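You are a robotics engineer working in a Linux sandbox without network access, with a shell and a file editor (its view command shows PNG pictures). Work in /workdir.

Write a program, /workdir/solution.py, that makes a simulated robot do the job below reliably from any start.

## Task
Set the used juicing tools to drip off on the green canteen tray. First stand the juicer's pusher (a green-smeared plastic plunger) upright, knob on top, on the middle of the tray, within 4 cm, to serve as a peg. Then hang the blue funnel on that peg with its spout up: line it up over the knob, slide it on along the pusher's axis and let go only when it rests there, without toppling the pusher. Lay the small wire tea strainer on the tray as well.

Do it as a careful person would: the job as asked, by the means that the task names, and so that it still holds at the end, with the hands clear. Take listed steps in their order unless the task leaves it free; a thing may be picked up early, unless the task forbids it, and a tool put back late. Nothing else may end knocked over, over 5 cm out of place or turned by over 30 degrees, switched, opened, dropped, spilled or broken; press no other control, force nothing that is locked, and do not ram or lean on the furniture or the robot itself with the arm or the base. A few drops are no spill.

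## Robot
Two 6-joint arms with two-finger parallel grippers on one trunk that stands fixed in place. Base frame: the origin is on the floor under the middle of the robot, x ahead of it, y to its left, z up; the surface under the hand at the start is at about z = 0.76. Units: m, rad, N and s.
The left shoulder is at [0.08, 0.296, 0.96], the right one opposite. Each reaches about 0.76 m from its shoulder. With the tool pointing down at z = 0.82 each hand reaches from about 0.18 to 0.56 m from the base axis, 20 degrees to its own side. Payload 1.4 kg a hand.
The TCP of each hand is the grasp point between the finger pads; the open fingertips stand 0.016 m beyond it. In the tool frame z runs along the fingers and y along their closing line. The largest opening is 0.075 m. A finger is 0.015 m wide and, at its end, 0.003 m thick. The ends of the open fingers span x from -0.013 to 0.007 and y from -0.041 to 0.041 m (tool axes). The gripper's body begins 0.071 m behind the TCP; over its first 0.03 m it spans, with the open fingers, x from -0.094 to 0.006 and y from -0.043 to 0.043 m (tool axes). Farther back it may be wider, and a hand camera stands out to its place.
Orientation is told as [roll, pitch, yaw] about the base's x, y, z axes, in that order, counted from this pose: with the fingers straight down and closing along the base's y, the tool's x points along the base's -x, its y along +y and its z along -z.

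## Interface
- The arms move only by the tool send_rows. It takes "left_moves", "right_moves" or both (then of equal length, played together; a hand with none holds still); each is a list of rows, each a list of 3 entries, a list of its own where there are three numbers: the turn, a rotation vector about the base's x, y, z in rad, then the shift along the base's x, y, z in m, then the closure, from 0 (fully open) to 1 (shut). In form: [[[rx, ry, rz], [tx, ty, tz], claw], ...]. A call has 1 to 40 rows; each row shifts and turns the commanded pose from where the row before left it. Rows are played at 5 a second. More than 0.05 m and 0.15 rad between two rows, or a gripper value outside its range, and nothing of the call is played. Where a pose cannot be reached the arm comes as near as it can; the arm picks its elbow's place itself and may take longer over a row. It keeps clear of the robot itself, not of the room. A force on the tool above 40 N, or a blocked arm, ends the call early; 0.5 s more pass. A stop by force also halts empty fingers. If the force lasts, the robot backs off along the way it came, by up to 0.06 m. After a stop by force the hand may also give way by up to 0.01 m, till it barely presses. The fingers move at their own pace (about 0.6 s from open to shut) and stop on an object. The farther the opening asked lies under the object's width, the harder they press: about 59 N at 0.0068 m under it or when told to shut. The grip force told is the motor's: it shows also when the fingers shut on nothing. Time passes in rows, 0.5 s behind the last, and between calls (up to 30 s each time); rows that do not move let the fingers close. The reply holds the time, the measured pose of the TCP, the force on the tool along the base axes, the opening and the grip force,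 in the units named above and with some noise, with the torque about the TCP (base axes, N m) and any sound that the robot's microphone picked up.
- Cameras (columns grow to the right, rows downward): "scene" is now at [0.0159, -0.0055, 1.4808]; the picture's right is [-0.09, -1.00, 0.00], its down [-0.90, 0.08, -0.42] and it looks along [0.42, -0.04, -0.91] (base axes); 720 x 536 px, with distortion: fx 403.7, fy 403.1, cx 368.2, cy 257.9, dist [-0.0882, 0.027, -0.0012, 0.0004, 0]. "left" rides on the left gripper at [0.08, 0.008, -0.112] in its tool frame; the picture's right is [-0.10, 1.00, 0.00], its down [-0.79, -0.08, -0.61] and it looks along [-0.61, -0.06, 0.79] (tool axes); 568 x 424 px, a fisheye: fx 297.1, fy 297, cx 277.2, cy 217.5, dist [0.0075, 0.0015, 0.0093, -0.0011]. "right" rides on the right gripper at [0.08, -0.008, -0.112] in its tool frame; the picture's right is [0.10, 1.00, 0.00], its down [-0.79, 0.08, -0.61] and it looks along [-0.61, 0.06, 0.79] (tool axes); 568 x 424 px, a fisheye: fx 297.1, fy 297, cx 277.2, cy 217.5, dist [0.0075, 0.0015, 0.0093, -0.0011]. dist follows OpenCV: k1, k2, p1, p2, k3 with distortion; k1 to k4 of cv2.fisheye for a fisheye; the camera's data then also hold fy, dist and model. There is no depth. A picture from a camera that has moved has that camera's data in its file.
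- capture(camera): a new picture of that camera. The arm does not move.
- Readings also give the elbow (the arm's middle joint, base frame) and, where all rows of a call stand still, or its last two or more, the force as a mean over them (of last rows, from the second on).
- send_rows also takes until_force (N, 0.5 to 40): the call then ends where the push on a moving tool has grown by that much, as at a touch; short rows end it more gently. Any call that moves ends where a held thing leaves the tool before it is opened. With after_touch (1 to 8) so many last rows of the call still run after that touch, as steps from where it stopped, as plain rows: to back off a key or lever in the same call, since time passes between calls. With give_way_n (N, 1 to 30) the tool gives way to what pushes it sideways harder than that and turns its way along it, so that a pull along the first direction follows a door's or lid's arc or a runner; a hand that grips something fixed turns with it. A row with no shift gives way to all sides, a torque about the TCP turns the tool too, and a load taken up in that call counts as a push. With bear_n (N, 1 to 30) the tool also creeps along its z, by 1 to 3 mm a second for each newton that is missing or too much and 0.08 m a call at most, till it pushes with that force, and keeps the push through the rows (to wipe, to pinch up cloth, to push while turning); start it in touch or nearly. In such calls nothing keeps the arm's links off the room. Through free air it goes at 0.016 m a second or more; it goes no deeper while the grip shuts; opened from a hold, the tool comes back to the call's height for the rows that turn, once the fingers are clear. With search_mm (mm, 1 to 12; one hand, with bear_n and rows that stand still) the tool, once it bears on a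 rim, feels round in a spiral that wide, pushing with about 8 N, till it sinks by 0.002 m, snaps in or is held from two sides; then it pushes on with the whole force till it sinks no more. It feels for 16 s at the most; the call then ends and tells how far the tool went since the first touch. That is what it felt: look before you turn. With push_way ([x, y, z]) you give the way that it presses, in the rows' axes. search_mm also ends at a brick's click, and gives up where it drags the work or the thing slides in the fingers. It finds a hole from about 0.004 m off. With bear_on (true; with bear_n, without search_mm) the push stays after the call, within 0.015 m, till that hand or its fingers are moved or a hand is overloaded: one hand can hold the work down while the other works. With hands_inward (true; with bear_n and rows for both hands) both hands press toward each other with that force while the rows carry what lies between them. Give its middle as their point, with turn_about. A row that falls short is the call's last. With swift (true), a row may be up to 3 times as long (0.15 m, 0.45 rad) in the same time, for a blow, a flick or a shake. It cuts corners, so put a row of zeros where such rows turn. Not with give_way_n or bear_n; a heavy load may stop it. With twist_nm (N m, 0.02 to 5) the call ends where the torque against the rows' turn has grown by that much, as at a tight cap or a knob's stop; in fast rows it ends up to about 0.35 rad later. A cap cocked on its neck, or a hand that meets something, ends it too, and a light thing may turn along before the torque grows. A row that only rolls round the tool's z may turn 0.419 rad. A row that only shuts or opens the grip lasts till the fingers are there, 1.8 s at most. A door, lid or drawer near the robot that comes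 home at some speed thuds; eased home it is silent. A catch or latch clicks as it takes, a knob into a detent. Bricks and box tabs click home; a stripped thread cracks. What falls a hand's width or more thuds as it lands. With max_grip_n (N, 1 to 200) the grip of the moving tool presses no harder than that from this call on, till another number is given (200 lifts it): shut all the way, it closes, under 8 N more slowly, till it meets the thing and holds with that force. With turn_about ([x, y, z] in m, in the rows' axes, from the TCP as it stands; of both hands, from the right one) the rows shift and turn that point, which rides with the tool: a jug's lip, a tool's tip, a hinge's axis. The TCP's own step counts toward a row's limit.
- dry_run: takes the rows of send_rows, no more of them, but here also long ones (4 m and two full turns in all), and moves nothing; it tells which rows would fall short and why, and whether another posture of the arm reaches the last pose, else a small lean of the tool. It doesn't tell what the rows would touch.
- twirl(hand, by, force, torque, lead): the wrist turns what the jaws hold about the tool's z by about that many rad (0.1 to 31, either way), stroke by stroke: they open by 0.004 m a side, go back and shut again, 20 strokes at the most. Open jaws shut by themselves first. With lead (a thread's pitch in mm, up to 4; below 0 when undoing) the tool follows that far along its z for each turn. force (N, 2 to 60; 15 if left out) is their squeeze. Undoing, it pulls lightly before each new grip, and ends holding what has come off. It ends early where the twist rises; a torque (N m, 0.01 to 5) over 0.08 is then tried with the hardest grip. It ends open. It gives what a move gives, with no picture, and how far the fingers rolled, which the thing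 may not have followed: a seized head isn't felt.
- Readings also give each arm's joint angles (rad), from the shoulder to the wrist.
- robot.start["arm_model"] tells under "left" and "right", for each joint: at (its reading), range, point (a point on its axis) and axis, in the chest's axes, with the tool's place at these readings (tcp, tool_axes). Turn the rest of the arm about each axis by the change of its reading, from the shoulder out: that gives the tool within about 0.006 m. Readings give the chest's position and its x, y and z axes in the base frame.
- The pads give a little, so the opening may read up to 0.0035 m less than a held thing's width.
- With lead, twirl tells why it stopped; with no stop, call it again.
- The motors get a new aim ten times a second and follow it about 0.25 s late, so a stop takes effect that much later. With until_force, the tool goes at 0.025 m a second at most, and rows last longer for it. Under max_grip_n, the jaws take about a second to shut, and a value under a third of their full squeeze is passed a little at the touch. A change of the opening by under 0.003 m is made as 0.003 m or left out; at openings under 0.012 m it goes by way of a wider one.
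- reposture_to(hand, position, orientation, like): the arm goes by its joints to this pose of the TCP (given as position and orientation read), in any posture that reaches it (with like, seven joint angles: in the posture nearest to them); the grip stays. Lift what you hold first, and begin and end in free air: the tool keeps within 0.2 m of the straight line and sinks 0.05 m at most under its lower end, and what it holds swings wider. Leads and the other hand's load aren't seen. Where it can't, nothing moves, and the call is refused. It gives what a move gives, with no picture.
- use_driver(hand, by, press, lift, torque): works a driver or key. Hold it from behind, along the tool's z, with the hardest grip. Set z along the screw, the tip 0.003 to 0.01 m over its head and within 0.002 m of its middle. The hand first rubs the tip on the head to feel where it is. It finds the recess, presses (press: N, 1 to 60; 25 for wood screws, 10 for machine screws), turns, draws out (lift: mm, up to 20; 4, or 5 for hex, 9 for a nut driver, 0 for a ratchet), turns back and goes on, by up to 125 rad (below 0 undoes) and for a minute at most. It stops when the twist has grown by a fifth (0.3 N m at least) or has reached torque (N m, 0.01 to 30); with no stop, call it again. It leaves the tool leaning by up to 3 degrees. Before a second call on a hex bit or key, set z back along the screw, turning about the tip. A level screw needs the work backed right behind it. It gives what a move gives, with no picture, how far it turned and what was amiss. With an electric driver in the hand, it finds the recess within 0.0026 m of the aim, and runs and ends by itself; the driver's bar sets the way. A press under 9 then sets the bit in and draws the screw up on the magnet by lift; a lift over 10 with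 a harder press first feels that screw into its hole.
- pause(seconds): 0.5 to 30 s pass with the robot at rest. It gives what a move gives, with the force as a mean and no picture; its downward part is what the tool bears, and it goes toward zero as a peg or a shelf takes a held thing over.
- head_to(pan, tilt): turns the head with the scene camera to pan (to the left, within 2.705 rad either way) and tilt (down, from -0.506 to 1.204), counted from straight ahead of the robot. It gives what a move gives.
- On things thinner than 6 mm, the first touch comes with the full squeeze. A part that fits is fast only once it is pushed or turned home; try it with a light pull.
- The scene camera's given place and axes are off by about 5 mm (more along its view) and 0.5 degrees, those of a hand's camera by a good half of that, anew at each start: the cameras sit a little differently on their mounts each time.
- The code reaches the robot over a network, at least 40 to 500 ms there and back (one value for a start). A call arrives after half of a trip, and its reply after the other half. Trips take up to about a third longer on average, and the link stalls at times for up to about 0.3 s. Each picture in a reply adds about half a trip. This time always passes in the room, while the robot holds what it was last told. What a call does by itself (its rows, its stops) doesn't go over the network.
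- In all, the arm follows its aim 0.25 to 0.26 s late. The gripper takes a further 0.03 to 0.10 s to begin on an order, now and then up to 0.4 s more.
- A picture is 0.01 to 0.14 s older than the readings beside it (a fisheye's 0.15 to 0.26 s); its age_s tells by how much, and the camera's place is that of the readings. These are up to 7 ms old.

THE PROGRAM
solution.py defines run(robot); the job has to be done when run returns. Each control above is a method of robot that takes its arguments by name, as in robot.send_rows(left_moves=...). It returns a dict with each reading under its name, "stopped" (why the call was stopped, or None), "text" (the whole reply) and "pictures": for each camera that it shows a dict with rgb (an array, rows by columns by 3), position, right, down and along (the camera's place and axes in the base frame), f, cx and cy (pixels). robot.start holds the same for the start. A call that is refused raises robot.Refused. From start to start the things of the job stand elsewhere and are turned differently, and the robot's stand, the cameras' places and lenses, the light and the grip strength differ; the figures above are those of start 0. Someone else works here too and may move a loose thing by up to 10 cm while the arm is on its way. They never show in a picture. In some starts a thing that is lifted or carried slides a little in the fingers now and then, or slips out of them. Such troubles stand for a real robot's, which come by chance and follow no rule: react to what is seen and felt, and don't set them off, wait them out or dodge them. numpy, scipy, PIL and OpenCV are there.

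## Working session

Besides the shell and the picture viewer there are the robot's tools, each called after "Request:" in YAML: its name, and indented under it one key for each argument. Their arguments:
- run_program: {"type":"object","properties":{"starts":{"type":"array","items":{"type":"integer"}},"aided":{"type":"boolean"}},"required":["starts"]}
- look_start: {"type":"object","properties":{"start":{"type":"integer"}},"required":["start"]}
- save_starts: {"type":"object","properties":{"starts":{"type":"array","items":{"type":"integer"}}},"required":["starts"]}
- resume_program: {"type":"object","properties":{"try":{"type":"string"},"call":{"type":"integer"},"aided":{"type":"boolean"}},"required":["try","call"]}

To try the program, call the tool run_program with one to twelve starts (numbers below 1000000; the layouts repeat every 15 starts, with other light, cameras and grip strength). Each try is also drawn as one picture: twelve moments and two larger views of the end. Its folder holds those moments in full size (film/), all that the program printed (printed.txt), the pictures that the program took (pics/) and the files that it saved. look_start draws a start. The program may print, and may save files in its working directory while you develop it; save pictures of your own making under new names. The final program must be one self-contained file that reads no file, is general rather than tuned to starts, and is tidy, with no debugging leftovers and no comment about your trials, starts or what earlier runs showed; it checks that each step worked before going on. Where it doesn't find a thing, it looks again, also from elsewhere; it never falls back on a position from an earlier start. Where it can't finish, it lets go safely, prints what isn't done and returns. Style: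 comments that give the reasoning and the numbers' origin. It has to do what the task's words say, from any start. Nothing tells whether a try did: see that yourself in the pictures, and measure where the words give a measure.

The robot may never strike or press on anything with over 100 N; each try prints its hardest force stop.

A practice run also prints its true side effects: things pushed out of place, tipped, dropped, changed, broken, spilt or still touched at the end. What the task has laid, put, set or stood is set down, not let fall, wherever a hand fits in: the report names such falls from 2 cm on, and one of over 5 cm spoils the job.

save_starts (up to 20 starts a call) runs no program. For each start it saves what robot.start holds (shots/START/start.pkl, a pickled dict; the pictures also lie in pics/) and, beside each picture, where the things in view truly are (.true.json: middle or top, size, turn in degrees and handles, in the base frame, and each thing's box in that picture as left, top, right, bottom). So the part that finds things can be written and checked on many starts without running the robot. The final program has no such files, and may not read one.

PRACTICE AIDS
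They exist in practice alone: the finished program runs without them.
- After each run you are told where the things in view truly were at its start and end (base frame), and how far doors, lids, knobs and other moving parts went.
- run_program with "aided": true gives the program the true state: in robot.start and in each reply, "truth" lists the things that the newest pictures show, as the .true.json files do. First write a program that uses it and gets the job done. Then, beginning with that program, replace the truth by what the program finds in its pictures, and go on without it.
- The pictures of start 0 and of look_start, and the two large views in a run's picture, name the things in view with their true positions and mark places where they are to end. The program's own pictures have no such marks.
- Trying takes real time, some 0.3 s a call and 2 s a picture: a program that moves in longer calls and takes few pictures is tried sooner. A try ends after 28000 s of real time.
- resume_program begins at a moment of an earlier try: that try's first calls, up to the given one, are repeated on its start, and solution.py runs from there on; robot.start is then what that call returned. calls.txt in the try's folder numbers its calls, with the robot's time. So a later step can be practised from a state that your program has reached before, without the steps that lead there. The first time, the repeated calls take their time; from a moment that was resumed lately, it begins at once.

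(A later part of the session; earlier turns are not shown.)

Request:
run_program:
  starts: [137,138,139,140,141,142,143,144,145,146,147,148]

```text
start 137: the program ran to its end; ended at 331 s after 185 calls; force stops 0; side effects: none; picture: runs/044_start137/film.png
truly, at the start (base frame, m): juicer pusher middle [0.652, 0.178, 0.833], turned 76.0 degrees; serving tray top [0.49, -0.14, 0.764], turned -90.0 degrees; funnel middle [0.491, 0.176, 0.822], turned -33.0 degrees; tea strainer middle [0.338, 0.186, 0.784], turned 98.0 degrees; pulp lump middle [0.458, 0.351, 0.795], turned 160.0 degrees; pulp lump middle [0.455, 0.371, 0.792], turned 99.0 degrees; pulp lump middle [0.459, 0.35, 0.779], turned -39.0 degrees; pulp box middle [0.456, 0.367, 0.805], turned -90.0 degrees; pulp lump middle [0.488, 0.349, 0.789], turned -108.0 degrees; pulp lump middle [0.487, 0.379, 0.797], turned -149.0 degrees; sealer drawer middle [0.416, -0.512, 0.822], slid to 0.0 (shut 0.0, open 0.125); canteen tray middle [0.49, -0.14, 0.771], turned -90.0 degrees; sealer plate middle [0.441, -0.512, 0.944], slid to -0.0 (shut 0.0, open 0.026); cup sealer middle [0.452, -0.507, 0.97], turned -90.0 degrees; right juicer latch middle [0.539, 0.283, 0.89], turned to 0.0 degrees (shut 0.0, open 28.0); juicer lid middle [0.562, 0.367, 0.947], turned -90.0 degrees
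truly, at the end (base frame, m): juicer pusher middle [0.489, -0.146, 0.837], turned 15.0 degrees; serving tray top [0.49, -0.14, 0.764], turned -90.0 degrees; funnel middle [0.497, -0.151, 0.914], turned -29.0 degrees; tea strainer middle [0.46, 0.006, 0.788], turned -166.0 degrees; juicer lid middle [0.562, 0.367, 0.947], turned -90.0 degrees; pulp lump middle [0.458, 0.351, 0.795], turned 160.0 degrees; pulp lump middle [0.455, 0.371, 0.792], turned 99.0 degrees; right juicer latch middle [0.539, 0.283, 0.89], turned to 0.0 degrees (shut 0.0, open 28.0); pulp box middle [0.456, 0.367, 0.805], turned -90.0 degrees; film roll middle [0.456, -0.512, 1.152], turned to -0.0 degrees (shut 0.0, open 360.0); sealer plate middle [0.441, -0.512, 0.944], slid to -0.0 (shut 0.0, open 0.026); pulp lump middle [0.459, 0.35, 0.779], turned -39.0 degrees; pulp lump middle [0.458, 0.379, 0.78], turned -89.0 degrees; cup sealer middle [0.452, -0.507, 0.97], turned -90.0 degrees; left juicer latch middle [0.539, 0.451, 0.89], turned to 0.0 degrees (shut 0.0, open 28.0); pulp lump middle [0.487, 0.379, 0.797], turned -149.0 degrees
truly, parts that move: sealer drawer slides from 0 (shut) to 125 (open) mm: 0 at the start, 0 to 0 on the way, 0 at the end; sealer plate slides from 0 (shut) to 26 (open) mm: -0 at the start, -0 to -0 on the way, -0 at the end; right juicer latch turns from 0 (shut) to 28 (open) degrees: 0 at the start, 0 to 0 on the way, 0 at the end; film roll turns from 0 (shut) to 360 (open) degrees: -0 at the start, -0 to -0 on the way, -0 at the end; left juicer latch turns from 0 (shut) to 28 (open) degrees: 0 at the start, 0 to 0 on the way, 0 at the end; sealer power switch turns from -10 (shut) to 10 (open) degrees: -10 at the start, -10 to -10 on the way, -10 at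 the end; tool drawer slides from 0 (shut) to 340 (open) mm: 0 at the start, 0 to 0 on the way, 0 at the end
Done: all three tools are on the tray.

start 138: the program ran to its end; ended at 362 s after 229 calls; force stops 0; side effects: none; picture: runs/044_start138/film.png
truly, at the start (base frame, m): juicer pusher middle [0.704, 0.177, 0.833], turned -106.0 degrees; serving tray top [0.49, -0.14, 0.764], turned -90.0 degrees; funnel middle [0.484, 0.17, 0.822], turned 175.0 degrees; tea strainer middle [0.33, 0.194, 0.784], turned -94.0 degrees; pulp lump middle [0.458, 0.351, 0.795], turned 160.0 degrees; pulp lump middle [0.455, 0.371, 0.792], turned 99.0 degrees; pulp lump middle [0.459, 0.35, 0.779], turned -39.0 degrees; pulp box middle [0.456, 0.367, 0.805], turned -90.0 degrees; pulp lump middle [0.488, 0.349, 0.789], turned -108.0 degrees; pulp lump middle [0.487, 0.379, 0.797], turned -149.0 degrees; canteen tray middle [0.49, -0.14, 0.771], turned -90.0 degrees; sealer drawer middle [0.416, -0.512, 0.822], slid to 0.0 (shut 0.0, open 0.125); sealer plate middle [0.441, -0.512, 0.944], slid to -0.0 (shut 0.0, open 0.026); cup sealer middle [0.452, -0.507, 0.97], turned -90.0 degrees; right juicer latch middle [0.539, 0.283, 0.89], turned to 0.0 degrees (shut 0.0, open 28.0); juicer lid middle [0.562, 0.367, 0.947], turned -90.0 degrees
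truly, at the end (base frame, m): juicer pusher middle [0.489, -0.142, 0.837], turned -148.0 degrees; serving tray top [0.49, -0.14, 0.764], turned -90.0 degrees; funnel middle [0.479, -0.139, 0.913], turned 163.0 degrees; tea strainer middle [0.461, 0.009, 0.788], turned -166.0 degrees; juicer lid middle [0.562, 0.367, 0.947], turned -90.0 degrees; pulp lump middle [0.458, 0.351, 0.795], turned 160.0 degrees; pulp lump middle [0.455, 0.371, 0.792], turned 99.0 degrees; right juicer latch middle [0.539, 0.283, 0.89], turned to 0.0 degrees (shut 0.0, open 28.0); pulp box middle [0.456, 0.367, 0.805], turned -90.0 degrees; left juicer latch middle [0.539, 0.451, 0.89], turned to 0.0 degrees (shut 0.0, open 28.0); pulp lump middle [0.458, 0.379, 0.78], turned -89.0 degrees; film roll middle [0.456, -0.512, 1.152], turned to -0.0 degrees (shut 0.0, open 360.0); sealer plate middle [0.441, -0.512, 0.944], slid to -0.0 (shut 0.0, open 0.026); cup sealer middle [0.452, -0.507, 0.97], turned -90.0 degrees; pulp lump middle [0.487, 0.383, 0.782], turned 10.0 degrees; yellow power lead middle [0.495, 0.63, 1.003]
truly, parts that move: sealer drawer slides from 0 (shut) to 125 (open) mm: 0 at the start, 0 to 0 on the way, 0 at the end; sealer plate slides from 0 (shut) to 26 (open) mm: -0 at the start, -0 to -0 on the way, -0 at the end; right juicer latch turns from 0 (shut) to 28 (open) degrees: 0 at the start, 0 to 0 on the way, 0 at the end; film roll turns from 0 (shut) to 360 (open) degrees: -0 at the start, -0 to -0 on the way, -0 at the end; left juicer latch turns from 0 (shut) to 28 (open) degrees: 0 at the start, 0 to 0 on the way, 0 at the end; sealer power switch turns from -10 (shut) to 10 (open) degrees: -10 at the start, -10 to -10 on the way, -10 at the end; tool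 drawer slides from 0 (shut) to 340 (open) mm: 0 at the start, 0 to 0 on the way, 0 at the end; golden syrup bottle flip lid turns from 0 (shut) to 150 (open) degrees: -0 at the start, -0 to -0 on the way, -0 at the end
Could not stand the pusher on the middle of the tray yet: the left arm was stopped: stopped in row 5 (left hand): the held thing left the tool; the commanded pose is now the measured one
Could not lay the strainer on the tray yet: the left arm was stopped: stopped in row 4 (left hand): the held thing left the tool; the commanded pose is now the measured one
Done: all three tools are on the tray.

start 139: the program ran to its end; ended at 331 s after 224 calls; force stops 0; side effects: none; picture: runs/044_start139/film.png
truly, at the start (base frame, m): juicer pusher middle [0.627, 0.179, 0.833], turned -175.0 degrees; serving tray top [0.44, -0.14, 0.764], turned -90.0 degrees; funnel middle [0.411, 0.183, 0.822], turned -95.0 degrees; tea strainer middle [0.275, 0.307, 0.784], turned 92.0 degrees; pulp lump middle [0.405, 0.371, 0.792], turned 99.0 degrees; pulp box middle [0.406, 0.367, 0.805], turned -90.0 degrees; right juicer latch middle [0.489, 0.283, 0.89], turned to 0.0 degrees (shut 0.0, open 28.0); pulp lump middle [0.408, 0.379, 0.78], turned -89.0 degrees; canteen tray middle [0.44, -0.14, 0.771], turned -90.0 degrees; sealer drawer middle [0.366, -0.512, 0.822], slid to 0.0 (shut 0.0, open 0.125); cup sealer middle [0.402, -0.507, 0.97], turned -90.0 degrees; juicer lid middle [0.512, 0.367, 0.947], turned -90.0 degrees; juicer middle [0.534, 0.367, 0.835], turned -90.0 degrees; tool drawer middle [0.438, 0.2, 0.647], slid to 0.0 (shut 0.0, open 0.34); film roll middle [0.406, -0.512, 1.152], turned to -0.0 degrees (shut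 0.0, open 360.0); plastic cup middle [0.541, 0.504, 0.823], turned 110.0 degrees
truly, at the end (base frame, m): juicer pusher middle [0.44, -0.147, 0.837], turned 135.0 degrees; serving tray top [0.44, -0.14, 0.764], turned -90.0 degrees; funnel middle [0.43, -0.149, 0.914], turned -165.0 degrees; tea strainer middle [0.405, -0.025, 0.788], turned 31.0 degrees; juicer lid middle [0.512, 0.367, 0.947], turned -90.0 degrees; right juicer latch middle [0.489, 0.283, 0.89], turned to 0.0 degrees (shut 0.0, open 28.0); left juicer latch middle [0.489, 0.451, 0.89], turned to 0.0 degrees (shut 0.0, open 28.0); pulp lump middle [0.408, 0.351, 0.795], turned 160.0 degrees; pulp lump middle [0.405, 0.371, 0.792], turned 99.0 degrees; pulp box middle [0.406, 0.367, 0.805], turned -90.0 degrees; pulp lump middle [0.408, 0.379, 0.78], turned -89.0 degrees; film roll middle [0.406, -0.512, 1.152], turned to -0.0 degrees (shut 0.0, open 360.0); juicer strainer middle [0.54, 0.361, 0.889], turned -90.0 degrees; sealer plate middle [0.391, -0.512, 0.944], slid to -0.0 (shut 0.0, open 0.026); yellow power lead middle [0.445, 0.63, 1.003]; cup sealer middle [0.402, -0.507, 0.97], turned -90.0 degrees
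truly, parts that move: right juicer latch turns from 0 (shut) to 28 (open) degrees: 0 at the start, 0 to 0 on the way, 0 at the end; sealer drawer slides from 0 (shut) to 125 (open) mm: 0 at the start, 0 to 0 on the way, 0 at the end; tool drawer slides from 0 (shut) to 340 (open) mm: 0 at the start, 0 to 0 on the way, 0 at the end; film roll turns from 0 (shut) to 360 (open) degrees: -0 at the start, -0 to -0 on the way, -0 at the end; left juicer latch turns from 0 (shut) to 28 (open) degrees: 0 at the start, 0 to 0 on the way, 0 at the end; sealer power switch turns from -10 (shut) to 10 (open) degrees: -10 at the start, -10 to -10 on the way, -10 at the end; sealer plate slides from 0 (shut) to 26 (open) mm: -0 at the start, -0 to -0 on the way, -0 at the end; golden syrup bottle flip lid turns from 0 (shut) to 150 (open) degrees: -0 at the start, -0 to -0 on the way, -0 at the end
Could not lay the strainer on the tray yet: the strainer is not where it was
Could not lay the strainer on the tray yet: the funnel is not where it was
Done: all three tools are on the tray.

start 140: the program ran to its end; ended at 304 s after 174 calls; force stops 0; side effects: none; picture: runs/044_start140/film.png
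truly, at the start (base frame, m): juicer pusher middle [0.67, 0.2, 0.833], turned 9.0 degrees; serving tray top [0.44, -0.09, 0.764], turned -90.0 degrees; funnel middle [0.426, 0.241, 0.822], turned 177.0 degrees; tea strainer middle [0.3, 0.26, 0.784], turned -90.0 degrees; canteen tray middle [0.44, -0.09, 0.771], turned -90.0 degrees; pulp lump middle [0.405, 0.421, 0.792], turned 99.0 degrees; pulp box middle [0.406, 0.417, 0.805], turned -90.0 degrees; right juicer latch middle [0.489, 0.333, 0.89], turned to 0.0 degrees (shut 0.0, open 28.0); pulp lump middle [0.408, 0.429, 0.78], turned -89.0 degrees; juicer lid middle [0.512, 0.417, 0.947], turned -90.0 degrees; sealer drawer middle [0.366, -0.462, 0.822], slid to 0.0 (shut 0.0, open 0.125); cup sealer middle [0.402, -0.457, 0.97], turned -90.0 degrees; juicer middle [0.534, 0.417, 0.835], turned -90.0 degrees; juicer strainer middle [0.54, 0.411, 0.889], turned -90.0 degrees; tool drawer middle [0.438, 0.25, 0.647], slid to 0.0 (shut 0.0, open 0.34); plastic cup middle [0.541, 0.554, 0.823], turned 110.0 degrees
truly, at the end (base frame, m): juicer pusher middle [0.439, -0.094, 0.837], turned -21.0 degrees; serving tray top [0.44, -0.09, 0.764], turned -90.0 degrees; funnel middle [0.428, -0.091, 0.914], turned 168.0 degrees; tea strainer middle [0.406, 0.038, 0.788], turned -150.0 degrees; film roll middle [0.406, -0.462, 1.152], turned to -0.0 degrees (shut 0.0, open 360.0); juicer lid middle [0.512, 0.417, 0.947], turned -90.0 degrees; right juicer latch middle [0.489, 0.333, 0.89], turned to 0.0 degrees (shut 0.0, open 28.0); sealer plate middle [0.391, -0.462, 0.944], slid to -0.0 (shut 0.0, open 0.026); cup sealer middle [0.402, -0.457, 0.97], turned -90.0 degrees; pulp lump middle [0.408, 0.401,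 0.795], turned 160.0 degrees; pulp lump middle [0.405, 0.421, 0.792], turned 99.0 degrees; pulp box middle [0.406, 0.417, 0.805], turned -90.0 degrees; sealer power switch middle [0.336, -0.547, 1.006], turned to -10.0 degrees (shut -10.0, open 10.0); left juicer latch middle [0.489, 0.501, 0.89], turned to 0.0 degrees (shut 0.0, open 28.0); pulp lump middle [0.409, 0.4, 0.779], turned -39.0 degrees; pulp lump middle [0.408, 0.429, 0.78], turned -89.0 degrees
truly, parts that move: right juicer latch turns from 0 (shut) to 28 (open) degrees: 0 at the start, 0 to 0 on the way, 0 at the end; sealer drawer slides from 0 (shut) to 125 (open) mm: 0 at the start, 0 to 0 on the way, 0 at the end; tool drawer slides from 0 (shut) to 340 (open) mm: 0 at the start, 0 to 0 on the way, 0 at the end; film roll turns from 0 (shut) to 360 (open) degrees: -0 at the start, -0 to -0 on the way, -0 at the end; left juicer latch turns from 0 (shut) to 28 (open) degrees: 0 at the start, 0 to 0 on the way, 0 at the end; sealer power switch turns from -10 (shut) to 10 (open) degrees: -10 at the start, -10 to -10 on the way, -10 at the end; sealer plate slides from 0 (shut) to 26 (open) mm: -0 at the start, -0 to -0 on the way, -0 at the end
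Done: all three tools are on the tray.

start 141: the program ran to its end; ended at 636 s after 346 calls; force stops 0; side effects: none; picture: runs/044_start141/film.png
truly, at the start (base frame, m): juicer pusher middle [0.736, 0.2, 0.833], turned 17.0 degrees; serving tray top [0.49, -0.09, 0.764], turned -90.0 degrees; funnel middle [0.508, 0.229, 0.822], turned -32.0 degrees; tea strainer middle [0.329, 0.365, 0.784], turned -93.0 degrees; canteen tray middle [0.49, -0.09, 0.771], turned -90.0 degrees; pulp lump middle [0.455, 0.421, 0.792], turned 99.0 degrees; pulp box middle [0.456, 0.417, 0.805], turned -90.0 degrees; pulp lump middle [0.458, 0.429, 0.78], turned -89.0 degrees; right juicer latch middle [0.539, 0.333, 0.89], turned to 0.0 degrees (shut 0.0, open 28.0); sealer drawer middle [0.416, -0.462, 0.822], slid to 0.0 (shut 0.0, open 0.125); sealer plate middle [0.441, -0.462, 0.944], slid to -0.0 (shut 0.0, open 0.026); cup sealer middle [0.452, -0.457, 0.97], turned -90.0 degrees; juicer lid middle [0.562, 0.417, 0.947], turned -90.0 degrees; juicer middle [0.584, 0.417, 0.835], turned -90.0 degrees; tool drawer middle [0.488, 0.25, 0.647], slid to 0.0 (shut 0.0, open 0.34); juicer strainer middle [0.59, 0.411, 0.889], turned -90.0 degrees
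truly, at the end (base frame, m): juicer pusher middle [0.493, -0.092, 0.837], turned 2.0 degrees; serving tray top [0.49, -0.09, 0.764], turned -90.0 degrees; funnel middle [0.49, -0.101, 0.914], turned -102.0 degrees; tea strainer middle [0.455, 0.04, 0.788], turned -151.0 degrees; sealer plate middle [0.441, -0.462, 0.944], slid to -0.0 (shut 0.0, open 0.026); film roll middle [0.456, -0.462, 1.152], turned to -0.0 degrees (shut 0.0, open 360.0); cup sealer middle [0.452, -0.457, 0.97], turned -90.0 degrees; sealer power switch middle [0.386, -0.547, 1.006], turned to -10.0 degrees (shut -10.0, open 10.0); right juicer latch middle [0.539, 0.333, 0.89], turned to 0.0 degrees (shut 0.0, open 28.0); juicer lid middle [0.562, 0.417, 0.947], turned -90.0 degrees; pulp lump middle [0.458, 0.401, 0.795], turned 160.0 degrees; pulp lump middle [0.455, 0.421, 0.792], turned 99.0 degrees; pulp box middle [0.456, 0.417, 0.805], turned -90.0 degrees; sealer drawer middle [0.416, -0.462, 0.822], slid to 0.0 (shut 0.0, open 0.125); pulp lump middle [0.459, 0.4, 0.779], turned -39.0 degrees; pulp lump middle [0.458, 0.429, 0.78], turned -89.0 degrees
truly, parts that move: right juicer latch turns from 0 (shut) to 28 (open) degrees: 0 at the start, 0 to 0 on the way, 0 at the end; sealer drawer slides from 0 (shut) to 125 (open) mm: 0 at the start, 0 to 0 on the way, 0 at the end; sealer plate slides from 0 (shut) to 26 (open) mm: -0 at the start, -0 to -0 on the way, -0 at the end; tool drawer slides from 0 (shut) to 340 (open) mm: 0 at the start, 0 to 0 on the way, 0 at the end; film roll turns from 0 (shut) to 360 (open) degrees: -0 at the start, -0 to -0 on the way, -0 at the end; sealer power switch turns from -10 (shut) to 10 (open) degrees: -10 at the start, -10 to -10 on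 the way, -10 at the end; left juicer latch turns from 0 (shut) to 28 (open) degrees: 0 at the start, 0 to 0 on the way, 0 at the end
Could not stand the pusher on the middle of the tray yet: the left arm was stopped: stopped in row 7 (left hand): the held thing left the tool; the commanded pose is now the measured one
Could not stand the pusher on the middle of the tray yet: neither hand can move the pusher
Could not stand the pusher on the middle of the tray yet: neither hand can move the pusher
Could not lay the strainer on the tray yet: the strainer is not where it was
Done: all three tools are on the tray.

start 142: the program ran to its end; ended at 363 s after 220 calls; force stops 0; side effects: none; picture: runs/044_start142/film.png
truly, at the start (base frame, m): juicer pusher middle [0.517, 0.143, 0.833], turned -174.0 degrees; serving tray top [0.39, -0.19, 0.764], turned -90.0 degrees; funnel middle [0.362, 0.147, 0.822], turned 86.0 degrees; tea strainer middle [0.25, 0.16, 0.784], turned -90.0 degrees; canteen tray middle [0.39, -0.19, 0.771], turned -90.0 degrees; yellow power lead middle [0.395, 0.58, 1.003]; left juicer latch middle [0.439, 0.401, 0.89], turned to 0.0 degrees (shut 0.0, open 28.0); juicer lid middle [0.462, 0.317, 0.947], turned -90.0 degrees; cup sealer middle [0.352, -0.557, 0.97], turned -90.0 degrees; sealer drawer middle [0.316, -0.562, 0.822], slid to 0.0 (shut 0.0, open 0.125); pulp lump middle [0.355, 0.321, 0.792], turned 99.0 degrees; pulp box middle [0.356, 0.317, 0.805], turned -90.0 degrees; pulp lump middle [0.358, 0.329, 0.78], turned -89.0 degrees; pulp lump middle [0.358, 0.301, 0.795], turned 160.0 degrees; juicer strainer middle [0.49, 0.311, 0.889], turned -90.0 degrees; plastic cup middle [0.491, 0.454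, 0.823], turned 110.0 degrees
truly, at the end (base frame, m): juicer pusher middle [0.396, -0.192, 0.837], turned 98.0 degrees; serving tray top [0.39, -0.19, 0.764], turned -90.0 degrees; funnel middle [0.396, -0.182, 0.914], turned 86.0 degrees; tea strainer middle [0.422, -0.322, 0.788], turned 179.0 degrees; juicer lid middle [0.462, 0.317, 0.947], turned -90.0 degrees; left juicer latch middle [0.439, 0.401, 0.89], turned to 0.0 degrees (shut 0.0, open 28.0); yellow power lead middle [0.395, 0.58, 1.003]; right juicer latch middle [0.439, 0.233, 0.89], turned to 0.0 degrees (shut 0.0, open 28.0); pulp box middle [0.356, 0.317, 0.805], turned -90.0 degrees; pulp lump middle [0.355, 0.321, 0.792], turned 99.0 degrees; pulp lump middle [0.358, 0.301, 0.795], turned 160.0 degrees; juicer strainer middle [0.49, 0.311, 0.889], turned -90.0 degrees; pulp lump middle [0.358, 0.329, 0.78], turned -89.0 degrees; juicer middle [0.484, 0.317, 0.835], turned -90.0 degrees; canteen tray middle [0.39, -0.19, 0.771], turned -90.0 degrees; plastic cup middle [0.491, 0.454, 0.823], turned 110.0 degrees
truly, parts that move: left juicer latch turns from 0 (shut) to 28 (open) degrees: 0 at the start, 0 to 0 on the way, 0 at the end; sealer drawer slides from 0 (shut) to 125 (open) mm: 0 at the start, 0 to 0 on the way, 0 at the end; right juicer latch turns from 0 (shut) to 28 (open) degrees: 0 at the start, 0 to 0 on the way, 0 at the end; film roll turns from 0 (shut) to 360 (open) degrees: -0 at the start, -0 to -0 on the way, -0 at the end; sealer plate slides from 0 (shut) to 26 (open) mm: -0 at the start, -0 to -0 on the way, -0 at the end; golden syrup bottle flip lid turns from 0 (shut) to 150 (open) degrees: -0 at the start, -0 to -0 on the way, -0 at the end; tool drawer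 slides from 0 (shut) to 340 (open) mm: 0 at the start, 0 to 0 on the way, 0 at the end
Could not stand the pusher on the middle of the tray yet: the left arm was stopped: stopped in row 5 (left hand): the held thing left the tool; the commanded pose is now the measured one
Could not hang the funnel on the pusher yet: the funnel is not where it was
Done: all three tools are on the tray.

start 143: the program ran to its end; ended at 267 s after 200 calls; force stops 0; side effects: none; picture: runs/044_start143/film.png
truly, at the start (base frame, m): juicer pusher middle [0.568, 0.108, 0.833], turned 56.0 degrees; serving tray top [0.39, -0.19, 0.764], turned -90.0 degrees; funnel middle [0.374, 0.157, 0.822], turned 3.0 degrees; tea strainer middle [0.25, 0.16, 0.784], turned -90.0 degrees; canteen tray middle [0.39, -0.19, 0.771], turned -90.0 degrees; yellow power lead middle [0.395, 0.58, 1.003]; left juicer latch middle [0.439, 0.401, 0.89], turned to 0.0 degrees (shut 0.0, open 28.0); juicer lid middle [0.462, 0.317, 0.947], turned -90.0 degrees; cup sealer middle [0.352, -0.557, 0.97], turned -90.0 degrees; sealer drawer middle [0.316, -0.562, 0.822], slid to 0.0 (shut 0.0, open 0.125); pulp lump middle [0.355, 0.321, 0.792], turned 99.0 degrees; pulp box middle [0.356, 0.317, 0.805], turned -90.0 degrees; pulp lump middle [0.358, 0.329, 0.78], turned -89.0 degrees; pulp lump middle [0.358, 0.301, 0.795], turned 160.0 degrees; juicer strainer middle [0.49, 0.311, 0.889], turned -90.0 degrees; plastic cup middle [0.491, 0.454, 0.823], turned 110.0 degrees
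truly, at the end (base frame, m): juicer pusher middle [0.397, -0.2, 0.837], turned -4.0 degrees; serving tray top [0.39, -0.19, 0.764], turned -90.0 degrees; funnel middle [0.406, -0.199, 0.915], turned 4.0 degrees; tea strainer middle [0.366, -0.055, 0.788], turned 0.0 degrees; juicer lid middle [0.462, 0.317, 0.947], turned -90.0 degrees; left juicer latch middle [0.439, 0.401, 0.89], turned to 0.0 degrees (shut 0.0, open 28.0); right juicer latch middle [0.439, 0.233, 0.89], turned to 0.0 degrees (shut 0.0, open 28.0); pulp lump middle [0.358, 0.301, 0.795], turned 160.0 degrees; pulp box middle [0.356, 0.317, 0.805], turned -90.0 degrees; pulp lump middle [0.355, 0.321, 0.792], turned 99.0 degrees; pulp lump middle [0.358, 0.329, 0.78], turned -89.0 degrees; juicer strainer middle [0.49, 0.311, 0.889], turned -90.0 degrees; yellow power lead middle [0.395, 0.58, 1.003]; juicer middle [0.484, 0.317, 0.835], turned -90.0 degrees; film roll middle [0.356, -0.562, 1.152], turned to -0.0 degrees (shut 0.0, open 360.0); canteen tray middle [0.39, -0.19, 0.771], turned -90.0 degrees
truly, parts that move: left juicer latch turns from 0 (shut) to 28 (open) degrees: 0 at the start, 0 to 0 on the way, 0 at the end; sealer drawer slides from 0 (shut) to 125 (open) mm: 0 at the start, 0 to 0 on the way, 0 at the end; right juicer latch turns from 0 (shut) to 28 (open) degrees: 0 at the start, 0 to 0 on the way, 0 at the end; film roll turns from 0 (shut) to 360 (open) degrees: -0 at the start, -0 to -0 on the way, -0 at the end; sealer plate slides from 0 (shut) to 26 (open) mm: -0 at the start, -0 to -0 on the way, -0 at the end; golden syrup bottle flip lid turns from 0 (shut) to 150 (open) degrees: -0 at the start, -0 to -0 on the way, -0 at the end; tool drawer slides from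 0 (shut) to 340 (open) mm: 0 at the start, 0 to 0 on the way, 0 at the end
Done: all three tools are on the tray.

start 144: the program ran to its end; ended at 329 s after 230 calls; force stops 0; side effects: none; picture: runs/044_start144/film.png
truly, at the start (base frame, m): juicer pusher middle [0.561, 0.099, 0.833], turned -76.0 degrees; serving tray top [0.39, -0.19, 0.764], turned -90.0 degrees; funnel middle [0.387, 0.123, 0.822], turned -107.0 degrees; tea strainer middle [0.26, 0.167, 0.784], turned 90.0 degrees; canteen tray middle [0.39, -0.19, 0.771], turned -90.0 degrees; yellow power lead middle [0.395, 0.58, 1.003]; left juicer latch middle [0.439, 0.401, 0.89], turned to 0.0 degrees (shut 0.0, open 28.0); cup sealer middle [0.352, -0.557, 0.97], turned -90.0 degrees; juicer lid middle [0.462, 0.317, 0.947], turned -90.0 degrees; sealer drawer middle [0.316, -0.562, 0.822], slid to 0.0 (shut 0.0, open 0.125); pulp lump middle [0.355, 0.321, 0.792], turned 99.0 degrees; pulp box middle [0.356, 0.317, 0.805], turned -90.0 degrees; pulp lump middle [0.358, 0.329, 0.78], turned -89.0 degrees; pulp lump middle [0.358, 0.301, 0.795], turned 160.0 degrees; juicer strainer middle [0.49, 0.311, 0.889], turned -90.0 degrees; plastic cup middle [0.491, 0.454, 0.823], turned 110.0 degrees
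truly, at the end (base frame, m): juicer pusher middle [0.393, -0.193, 0.837], turned -136.0 degrees; serving tray top [0.39, -0.19, 0.764], turned -90.0 degrees; funnel middle [0.383, -0.191, 0.914], turned 173.0 degrees; tea strainer middle [0.355, -0.063, 0.788], turned -151.0 degrees; juicer lid middle [0.462, 0.317, 0.947], turned -90.0 degrees; left juicer latch middle [0.439, 0.401, 0.89], turned to 0.0 degrees (shut 0.0, open 28.0); yellow power lead middle [0.395, 0.58, 1.003]; right juicer latch middle [0.439, 0.233, 0.89], turned to 0.0 degrees (shut 0.0, open 28.0); pulp box middle [0.356, 0.317, 0.805], turned -90.0 degrees; pulp lump middle [0.355, 0.321, 0.792], turned 99.0 degrees; pulp lump middle [0.358, 0.301, 0.795], turned 160.0 degrees; juicer strainer middle [0.49, 0.311, 0.889], turned -90.0 degrees; pulp lump middle [0.358, 0.329, 0.78], turned -89.0 degrees; juicer middle [0.484, 0.317, 0.835], turned -90.0 degrees; canteen tray middle [0.39, -0.19, 0.771], turned -90.0 degrees; film roll middle [0.356, -0.562, 1.152], turned to -0.0 degrees (shut 0.0, open 360.0)
truly, parts that move: left juicer latch turns from 0 (shut) to 28 (open) degrees: 0 at the start, 0 to 0 on the way, 0 at the end; sealer drawer slides from 0 (shut) to 125 (open) mm: 0 at the start, 0 to 0 on the way, 0 at the end; right juicer latch turns from 0 (shut) to 28 (open) degrees: 0 at the start, 0 to 0 on the way, 0 at the end; film roll turns from 0 (shut) to 360 (open) degrees: -0 at the start, -0 to -0 on the way, -0 at the end; sealer plate slides from 0 (shut) to 26 (open) mm: -0 at the start, -0 to -0 on the way, -0 at the end; golden syrup bottle flip lid turns from 0 (shut) to 150 (open) degrees: -0 at the start, -0 to -0 on the way, -0 at the end; tool drawer slides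 from 0 (shut) to 340 (open) mm: 0 at the start, 0 to 0 on the way, 0 at the end
Done: all three tools are on the tray.

start 145: the program ran to its end; ended at 276 s after 194 calls; force stops 0; side effects: none; picture: runs/044_start145/film.png
truly, at the start (base frame, m): juicer pusher middle [0.676, 0.242, 0.833], turned -171.0 degrees; serving tray top [0.414, -0.087, 0.764], turned 91.0 degrees; funnel middle [0.42, 0.22, 0.822], turned -90.0 degrees; tea strainer middle [0.289, 0.249, 0.784], turned -91.0 degrees; pulp lump middle [0.405, 0.421, 0.792], turned 99.0 degrees; canteen tray middle [0.414, -0.087, 0.771], turned 91.0 degrees; pulp box middle [0.406, 0.417, 0.805], turned -90.0 degrees; right juicer latch middle [0.489, 0.333, 0.89], turned to 0.0 degrees (shut 0.0, open 28.0); pulp lump middle [0.408, 0.429, 0.78], turned -89.0 degrees; pulp lump middle [0.437, 0.433, 0.782], turned 10.0 degrees; juicer lid middle [0.512, 0.417, 0.947], turned -90.0 degrees; sealer drawer middle [0.366, -0.462, 0.822], slid to 0.0 (shut 0.0, open 0.125); cup sealer middle [0.402, -0.457, 0.97], turned -90.0 degrees; juicer middle [0.534, 0.417, 0.835], turned -90.0 degrees; juicer strainer middle [0.54, 0.411, 0.889], turned -90.0 degrees; tool drawer middle [0.438, 0.25, 0.647], slid to 0.0 (shut 0.0, open 0.34)
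truly, at the end (base frame, m): juicer pusher middle [0.417, -0.094, 0.837], turned 170.0 degrees; serving tray top [0.414, -0.087, 0.764], turned 91.0 degrees; funnel middle [0.407, -0.092, 0.913], turned 175.0 degrees; tea strainer middle [0.377, 0.042, 0.788], turned -149.0 degrees; film roll middle [0.406, -0.462, 1.152], turned to -0.0 degrees (shut 0.0, open 360.0); sealer plate middle [0.391, -0.462, 0.944], slid to -0.0 (shut 0.0, open 0.026); cup sealer middle [0.402, -0.457, 0.97], turned -90.0 degrees; juicer lid middle [0.512, 0.417, 0.947], turned -90.0 degrees; right juicer latch middle [0.489, 0.333, 0.89], turned to 0.0 degrees (shut 0.0, open 28.0); sealer power switch middle [0.336, -0.547, 1.006], turned to -10.0 degrees (shut -10.0, open 10.0); pulp lump middle [0.408, 0.401, 0.795], turned 160.0 degrees; pulp lump middle [0.405, 0.421, 0.792], turned 99.0 degrees; pulp box middle [0.406, 0.417, 0.805], turned -90.0 degrees; left juicer latch middle [0.489, 0.501, 0.89], turned to 0.0 degrees (shut 0.0, open 28.0); pulp lump middle [0.409, 0.4, 0.779], turned -39.0 degrees; pulp lump middle [0.408, 0.429, 0.78], turned -89.0 degrees
truly, parts that move: right juicer latch turns from 0 (shut) to 28 (open) degrees: 0 at the start, 0 to 0 on the way, 0 at the end; sealer drawer slides from 0 (shut) to 125 (open) mm: 0 at the start, 0 to 0 on the way, 0 at the end; tool drawer slides from 0 (shut) to 340 (open) mm: 0 at the start, 0 to 0 on the way, 0 at the end; film roll turns from 0 (shut) to 360 (open) degrees: -0 at the start, -0 to -0 on the way, -0 at the end; left juicer latch turns from 0 (shut) to 28 (open) degrees: 0 at the start, 0 to 0 on the way, 0 at the end; sealer power switch turns from -10 (shut) to 10 (open) degrees: -10 at the start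, -10 to -10 on the way, -10 at the end; sealer plate slides from 0 (shut) to 26 (open) mm: -0 at the start, -0 to -0 on the way, -0 at the end; golden syrup bottle flip lid turns from 0 (shut) to 150 (open) degrees: -0 at the start, -0 to -0 on the way, -0 at the end
Done: all three tools are on the tray.

start 146: the program ran to its end; ended at 433 s after 230 calls; force stops 0; side effects: none; picture: runs/044_start146/film.png
truly, at the start (base frame, m): juicer pusher middle [0.651, 0.155, 0.833], turned 98.0 degrees; serving tray top [0.44, -0.14, 0.764], turned -90.0 degrees; funnel middle [0.463, 0.191, 0.822], turned 12.0 degrees; tea strainer middle [0.3, 0.21, 0.784], turned -90.0 degrees; pulp lump middle [0.405, 0.371, 0.792], turned 99.0 degrees; pulp box middle [0.406, 0.367, 0.805], turned -90.0 degrees; right juicer latch middle [0.489, 0.283, 0.89], turned to 0.0 degrees (shut 0.0, open 28.0); pulp lump middle [0.408, 0.379, 0.78], turned -89.0 degrees; canteen tray middle [0.44, -0.14, 0.771], turned -90.0 degrees; sealer drawer middle [0.366, -0.512, 0.822], slid to 0.0 (shut 0.0, open 0.125); cup sealer middle [0.402, -0.507, 0.97], turned -90.0 degrees; juicer lid middle [0.512, 0.367, 0.947], turned -90.0 degrees; juicer middle [0.534, 0.367, 0.835], turned -90.0 degrees; juicer strainer middle [0.54, 0.361, 0.889], turned -90.0 degrees; tool drawer middle [0.438, 0.2, 0.647], slid to 0.0 (shut 0.0, open 0.34); film roll middle [0.406, -0.512, 1.152], turned to -0.0 degrees (shut 0.0, open 360.0)
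truly, at the end (base frame, m): juicer pusher middle [0.443, -0.145, 0.837], turned 18.0 degrees; serving tray top [0.44, -0.14, 0.764], turned -90.0 degrees; funnel middle [0.446, -0.154, 0.914], turned -66.0 degrees; tea strainer middle [0.405, -0.013, 0.788], turned -152.0 degrees; juicer lid middle [0.512, 0.367, 0.947], turned -90.0 degrees; right juicer latch middle [0.489, 0.283, 0.89], turned to 0.0 degrees (shut 0.0, open 28.0); pulp lump middle [0.408, 0.351, 0.795], turned 160.0 degrees; pulp lump middle [0.405, 0.371, 0.792], turned 99.0 degrees; pulp box middle [0.406, 0.367, 0.805], turned -90.0 degrees; left juicer latch middle [0.489, 0.451, 0.89], turned to 0.0 degrees (shut 0.0, open 28.0); film roll middle [0.406, -0.512, 1.152], turned to -0.0 degrees (shut 0.0, open 360.0); pulp lump middle [0.408, 0.379, 0.78], turned -89.0 degrees; sealer plate middle [0.391, -0.512, 0.944], slid to -0.0 (shut 0.0, open 0.026); cup sealer middle [0.402, -0.507, 0.97], turned -90.0 degrees; pulp lump middle [0.436, 0.352, 0.778], turned 62.0 degrees; juicer strainer middle [0.54, 0.361, 0.889], turned -90.0 degrees
truly, parts that move: right juicer latch turns from 0 (shut) to 28 (open) degrees: 0 at the start, 0 to 0 on the way, 0 at the end; sealer drawer slides from 0 (shut) to 125 (open) mm: 0 at the start, 0 to 0 on the way, 0 at the end; tool drawer slides from 0 (shut) to 340 (open) mm: 0 at the start, 0 to 0 on the way, 0 at the end; film roll turns from 0 (shut) to 360 (open) degrees: -0 at the start, -0 to -0 on the way, -0 at the end; left juicer latch turns from 0 (shut) to 28 (open) degrees: 0 at the start, 0 to 0 on the way, 0 at the end; sealer power switch turns from -10 (shut) to 10 (open) degrees: -10 at the start, -10 to -10 on the way, -10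 at the end; sealer plate slides from 0 (shut) to 26 (open) mm: -0 at the start, -0 to -0 on the way, -0 at the end; golden syrup bottle flip lid turns from 0 (shut) to 150 (open) degrees: -0 at the start, -0 to -0 on the way, -0 at the end
Could not lay the strainer on the tray yet: the strainer is not where it was
Done: all three tools are on the tray.

start 147: the program ran to its end; ended at 324 s after 193 calls; force stops 0; side effects: none; picture: runs/044_start147/film.png
truly, at the start (base frame, m): juicer pusher middle [0.612, 0.13, 0.833], turned -139.0 degrees; serving tray top [0.49, -0.19, 0.764], turned -90.0 degrees; funnel middle [0.47, 0.12, 0.822], turned -90.0 degrees; tea strainer middle [0.351, 0.199, 0.784], turned -87.0 degrees; pulp lump middle [0.455, 0.321, 0.792], turned 99.0 degrees; pulp lump middle [0.458, 0.301, 0.795], turned 160.0 degrees; pulp box middle [0.456, 0.317, 0.805], turned -90.0 degrees; pulp lump middle [0.458, 0.329, 0.78], turned -89.0 degrees; pulp lump middle [0.459, 0.3, 0.779], turned -39.0 degrees; canteen tray middle [0.49, -0.19, 0.771], turned -90.0 degrees; pulp lump middle [0.487, 0.329, 0.797], turned -149.0 degrees; pulp lump middle [0.488, 0.299, 0.789], turned -108.0 degrees; pulp lump middle [0.487, 0.333, 0.782], turned 10.0 degrees; right juicer latch middle [0.539, 0.233, 0.89], turned to 0.0 degrees (shut 0.0, open 28.0); left juicer latch middle [0.539, 0.401, 0.89], turned to 0.0 degrees (shut 0.0, open 28.0); juicer lid middle [0.562, 0.317, 0.947], turned -90.0 degrees
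truly, at the end (base frame, m): juicer pusher middle [0.491, -0.195, 0.837], turned 141.0 degrees; serving tray top [0.49, -0.19, 0.764], turned -90.0 degrees; funnel middle [0.49, -0.205, 0.914], turned -90.0 degrees; tea strainer middle [0.465, -0.052, 0.788], turned 0.0 degrees; juicer lid middle [0.562, 0.317, 0.947], turned -90.0 degrees; yellow power lead middle [0.495, 0.58, 1.003]; left juicer latch middle [0.539, 0.401, 0.89], turned to 0.0 degrees (shut 0.0, open 28.0); pulp lump middle [0.455, 0.321, 0.792], turned 99.0 degrees; pulp lump middle [0.458, 0.301, 0.795], turned 160.0 degrees; pulp box middle [0.456, 0.317, 0.805], turned -90.0 degrees; pulp lump middle [0.458, 0.329, 0.78], turned -89.0 degrees; right juicer latch middle [0.539, 0.233, 0.89], turned to 0.0 degrees (shut 0.0, open 28.0); pulp lump middle [0.487, 0.333, 0.782], turned 10.0 degrees; pulp lump middle [0.486, 0.302, 0.778], turned 62.0 degrees; juicer strainer middle [0.59, 0.311, 0.889], turned -90.0 degrees; film roll middle [0.456, -0.562, 1.152], turned to -0.0 degrees (shut 0.0, open 360.0)
truly, parts that move: right juicer latch turns from 0 (shut) to 28 (open) degrees: 0 at the start, 0 to 0 on the way, 0 at the end; left juicer latch turns from 0 (shut) to 28 (open) degrees: 0 at the start, 0 to 0 on the way, 0 at the end; sealer drawer slides from 0 (shut) to 125 (open) mm: 0 at the start, 0 to 0 on the way, 0 at the end; sealer power switch turns from -10 (shut) to 10 (open) degrees: -10 at the start, -10 to -10 on the way, -10 at the end; film roll turns from 0 (shut) to 360 (open) degrees: -0 at the start, -0 to -0 on the way, -0 at the end; sealer plate slides from 0 (shut) to 26 (open) mm: -0 at the start, -0 to -0 on the way, -0 at the end; golden syrup bottle flip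 lid turns from 0 (shut) to 150 (open) degrees: -0 at the start, -0 to -0 on the way, -0 at the end; tool drawer slides from 0 (shut) to 340 (open) mm: 0 at the start, 0 to 0 on the way, 0 at the end
Done: all three tools are on the tray.

start 148: the program ran to its end; ended at 301 s after 196 calls; force stops 0; side effects: none; picture: runs/044_start148/film.png
truly, at the start (base frame, m): juicer pusher middle [0.619, 0.134, 0.833], turned -117.0 degrees; serving tray top [0.44, -0.14, 0.764], turned -90.0 degrees; funnel middle [0.459, 0.184, 0.822], turned -112.0 degrees; tea strainer middle [0.3, 0.21, 0.784], turned -90.0 degrees; pulp lump middle [0.405, 0.371, 0.792], turned 99.0 degrees; pulp box middle [0.406, 0.367, 0.805], turned -90.0 degrees; right juicer latch middle [0.489, 0.283, 0.89], turned to 0.0 degrees (shut 0.0, open 28.0); pulp lump middle [0.408, 0.379, 0.78], turned -89.0 degrees; canteen tray middle [0.44, -0.14, 0.771], turned -90.0 degrees; sealer drawer middle [0.366, -0.512, 0.822], slid to 0.0 (shut 0.0, open 0.125); cup sealer middle [0.402, -0.507, 0.97], turned -90.0 degrees; juicer lid middle [0.512, 0.367, 0.947], turned -90.0 degrees; juicer middle [0.534, 0.367, 0.835], turned -90.0 degrees; juicer strainer middle [0.54, 0.361, 0.889], turned -90.0 degrees; tool drawer middle [0.438, 0.2, 0.647], slid to 0.0 (shut 0.0, open 0.34); film roll middle [0.406, -0.512, 1.152], turned to -0.0 degrees (shut 0.0, open 360.0)
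truly, at the end (base frame, m): juicer pusher middle [0.442, -0.144, 0.837], turned -156.0 degrees; serving tray top [0.44, -0.14, 0.764], turned -90.0 degrees; funnel middle [0.432, -0.14, 0.914], turned 160.0 degrees; tea strainer middle [0.402, -0.012, 0.788], turned -150.0 degrees; juicer lid middle [0.512, 0.367, 0.947], turned -90.0 degrees; right juicer latch middle [0.489, 0.283, 0.89], turned to 0.0 degrees (shut 0.0, open 28.0); pulp lump middle [0.408, 0.351, 0.795], turned 160.0 degrees; pulp lump middle [0.405, 0.371, 0.792], turned 99.0 degrees; pulp box middle [0.406, 0.367, 0.805], turned -90.0 degrees; left juicer latch middle [0.489, 0.451, 0.89], turned to 0.0 degrees (shut 0.0, open 28.0); film roll middle [0.406, -0.512, 1.152], turned to -0.0 degrees (shut 0.0, open 360.0); pulp lump middle [0.409, 0.35, 0.779], turned -39.0 degrees; pulp lump middle [0.408, 0.379, 0.78], turned -89.0 degrees; sealer plate middle [0.391, -0.512, 0.944], slid to -0.0 (shut 0.0, open 0.026); cup sealer middle [0.402, -0.507, 0.97], turned -90.0 degrees; pulp lump middle [0.436, 0.352, 0.778], turned 62.0 degrees
truly, parts that move: right juicer latch turns from 0 (shut) to 28 (open) degrees: 0 at the start, 0 to 0 on the way, 0 at the end; sealer drawer slides from 0 (shut) to 125 (open) mm: 0 at the start, 0 to 0 on the way, 0 at the end; tool drawer slides from 0 (shut) to 340 (open) mm: 0 at the start, 0 to 0 on the way, 0 at the end; film roll turns from 0 (shut) to 360 (open) degrees: -0 at the start, -0 to -0 on the way, -0 at the end; left juicer latch turns from 0 (shut) to 28 (open) degrees: 0 at the start, 0 to 0 on the way, 0 at the end; sealer power switch turns from -10 (shut) to 10 (open) degrees: -10 at the start, -10 to -10 on the way, -10 at the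 end; sealer plate slides from 0 (shut) to 26 (open) mm: -0 at the start, -0 to -0 on the way, -0 at the end; golden syrup bottle flip lid turns from 0 (shut) to 150 (open) degrees: -0 at the start, -0 to -0 on the way, -0 at the end
Could not lay the strainer on the tray yet: something holds the left hand back
Done: all three tools are on the tray.
```

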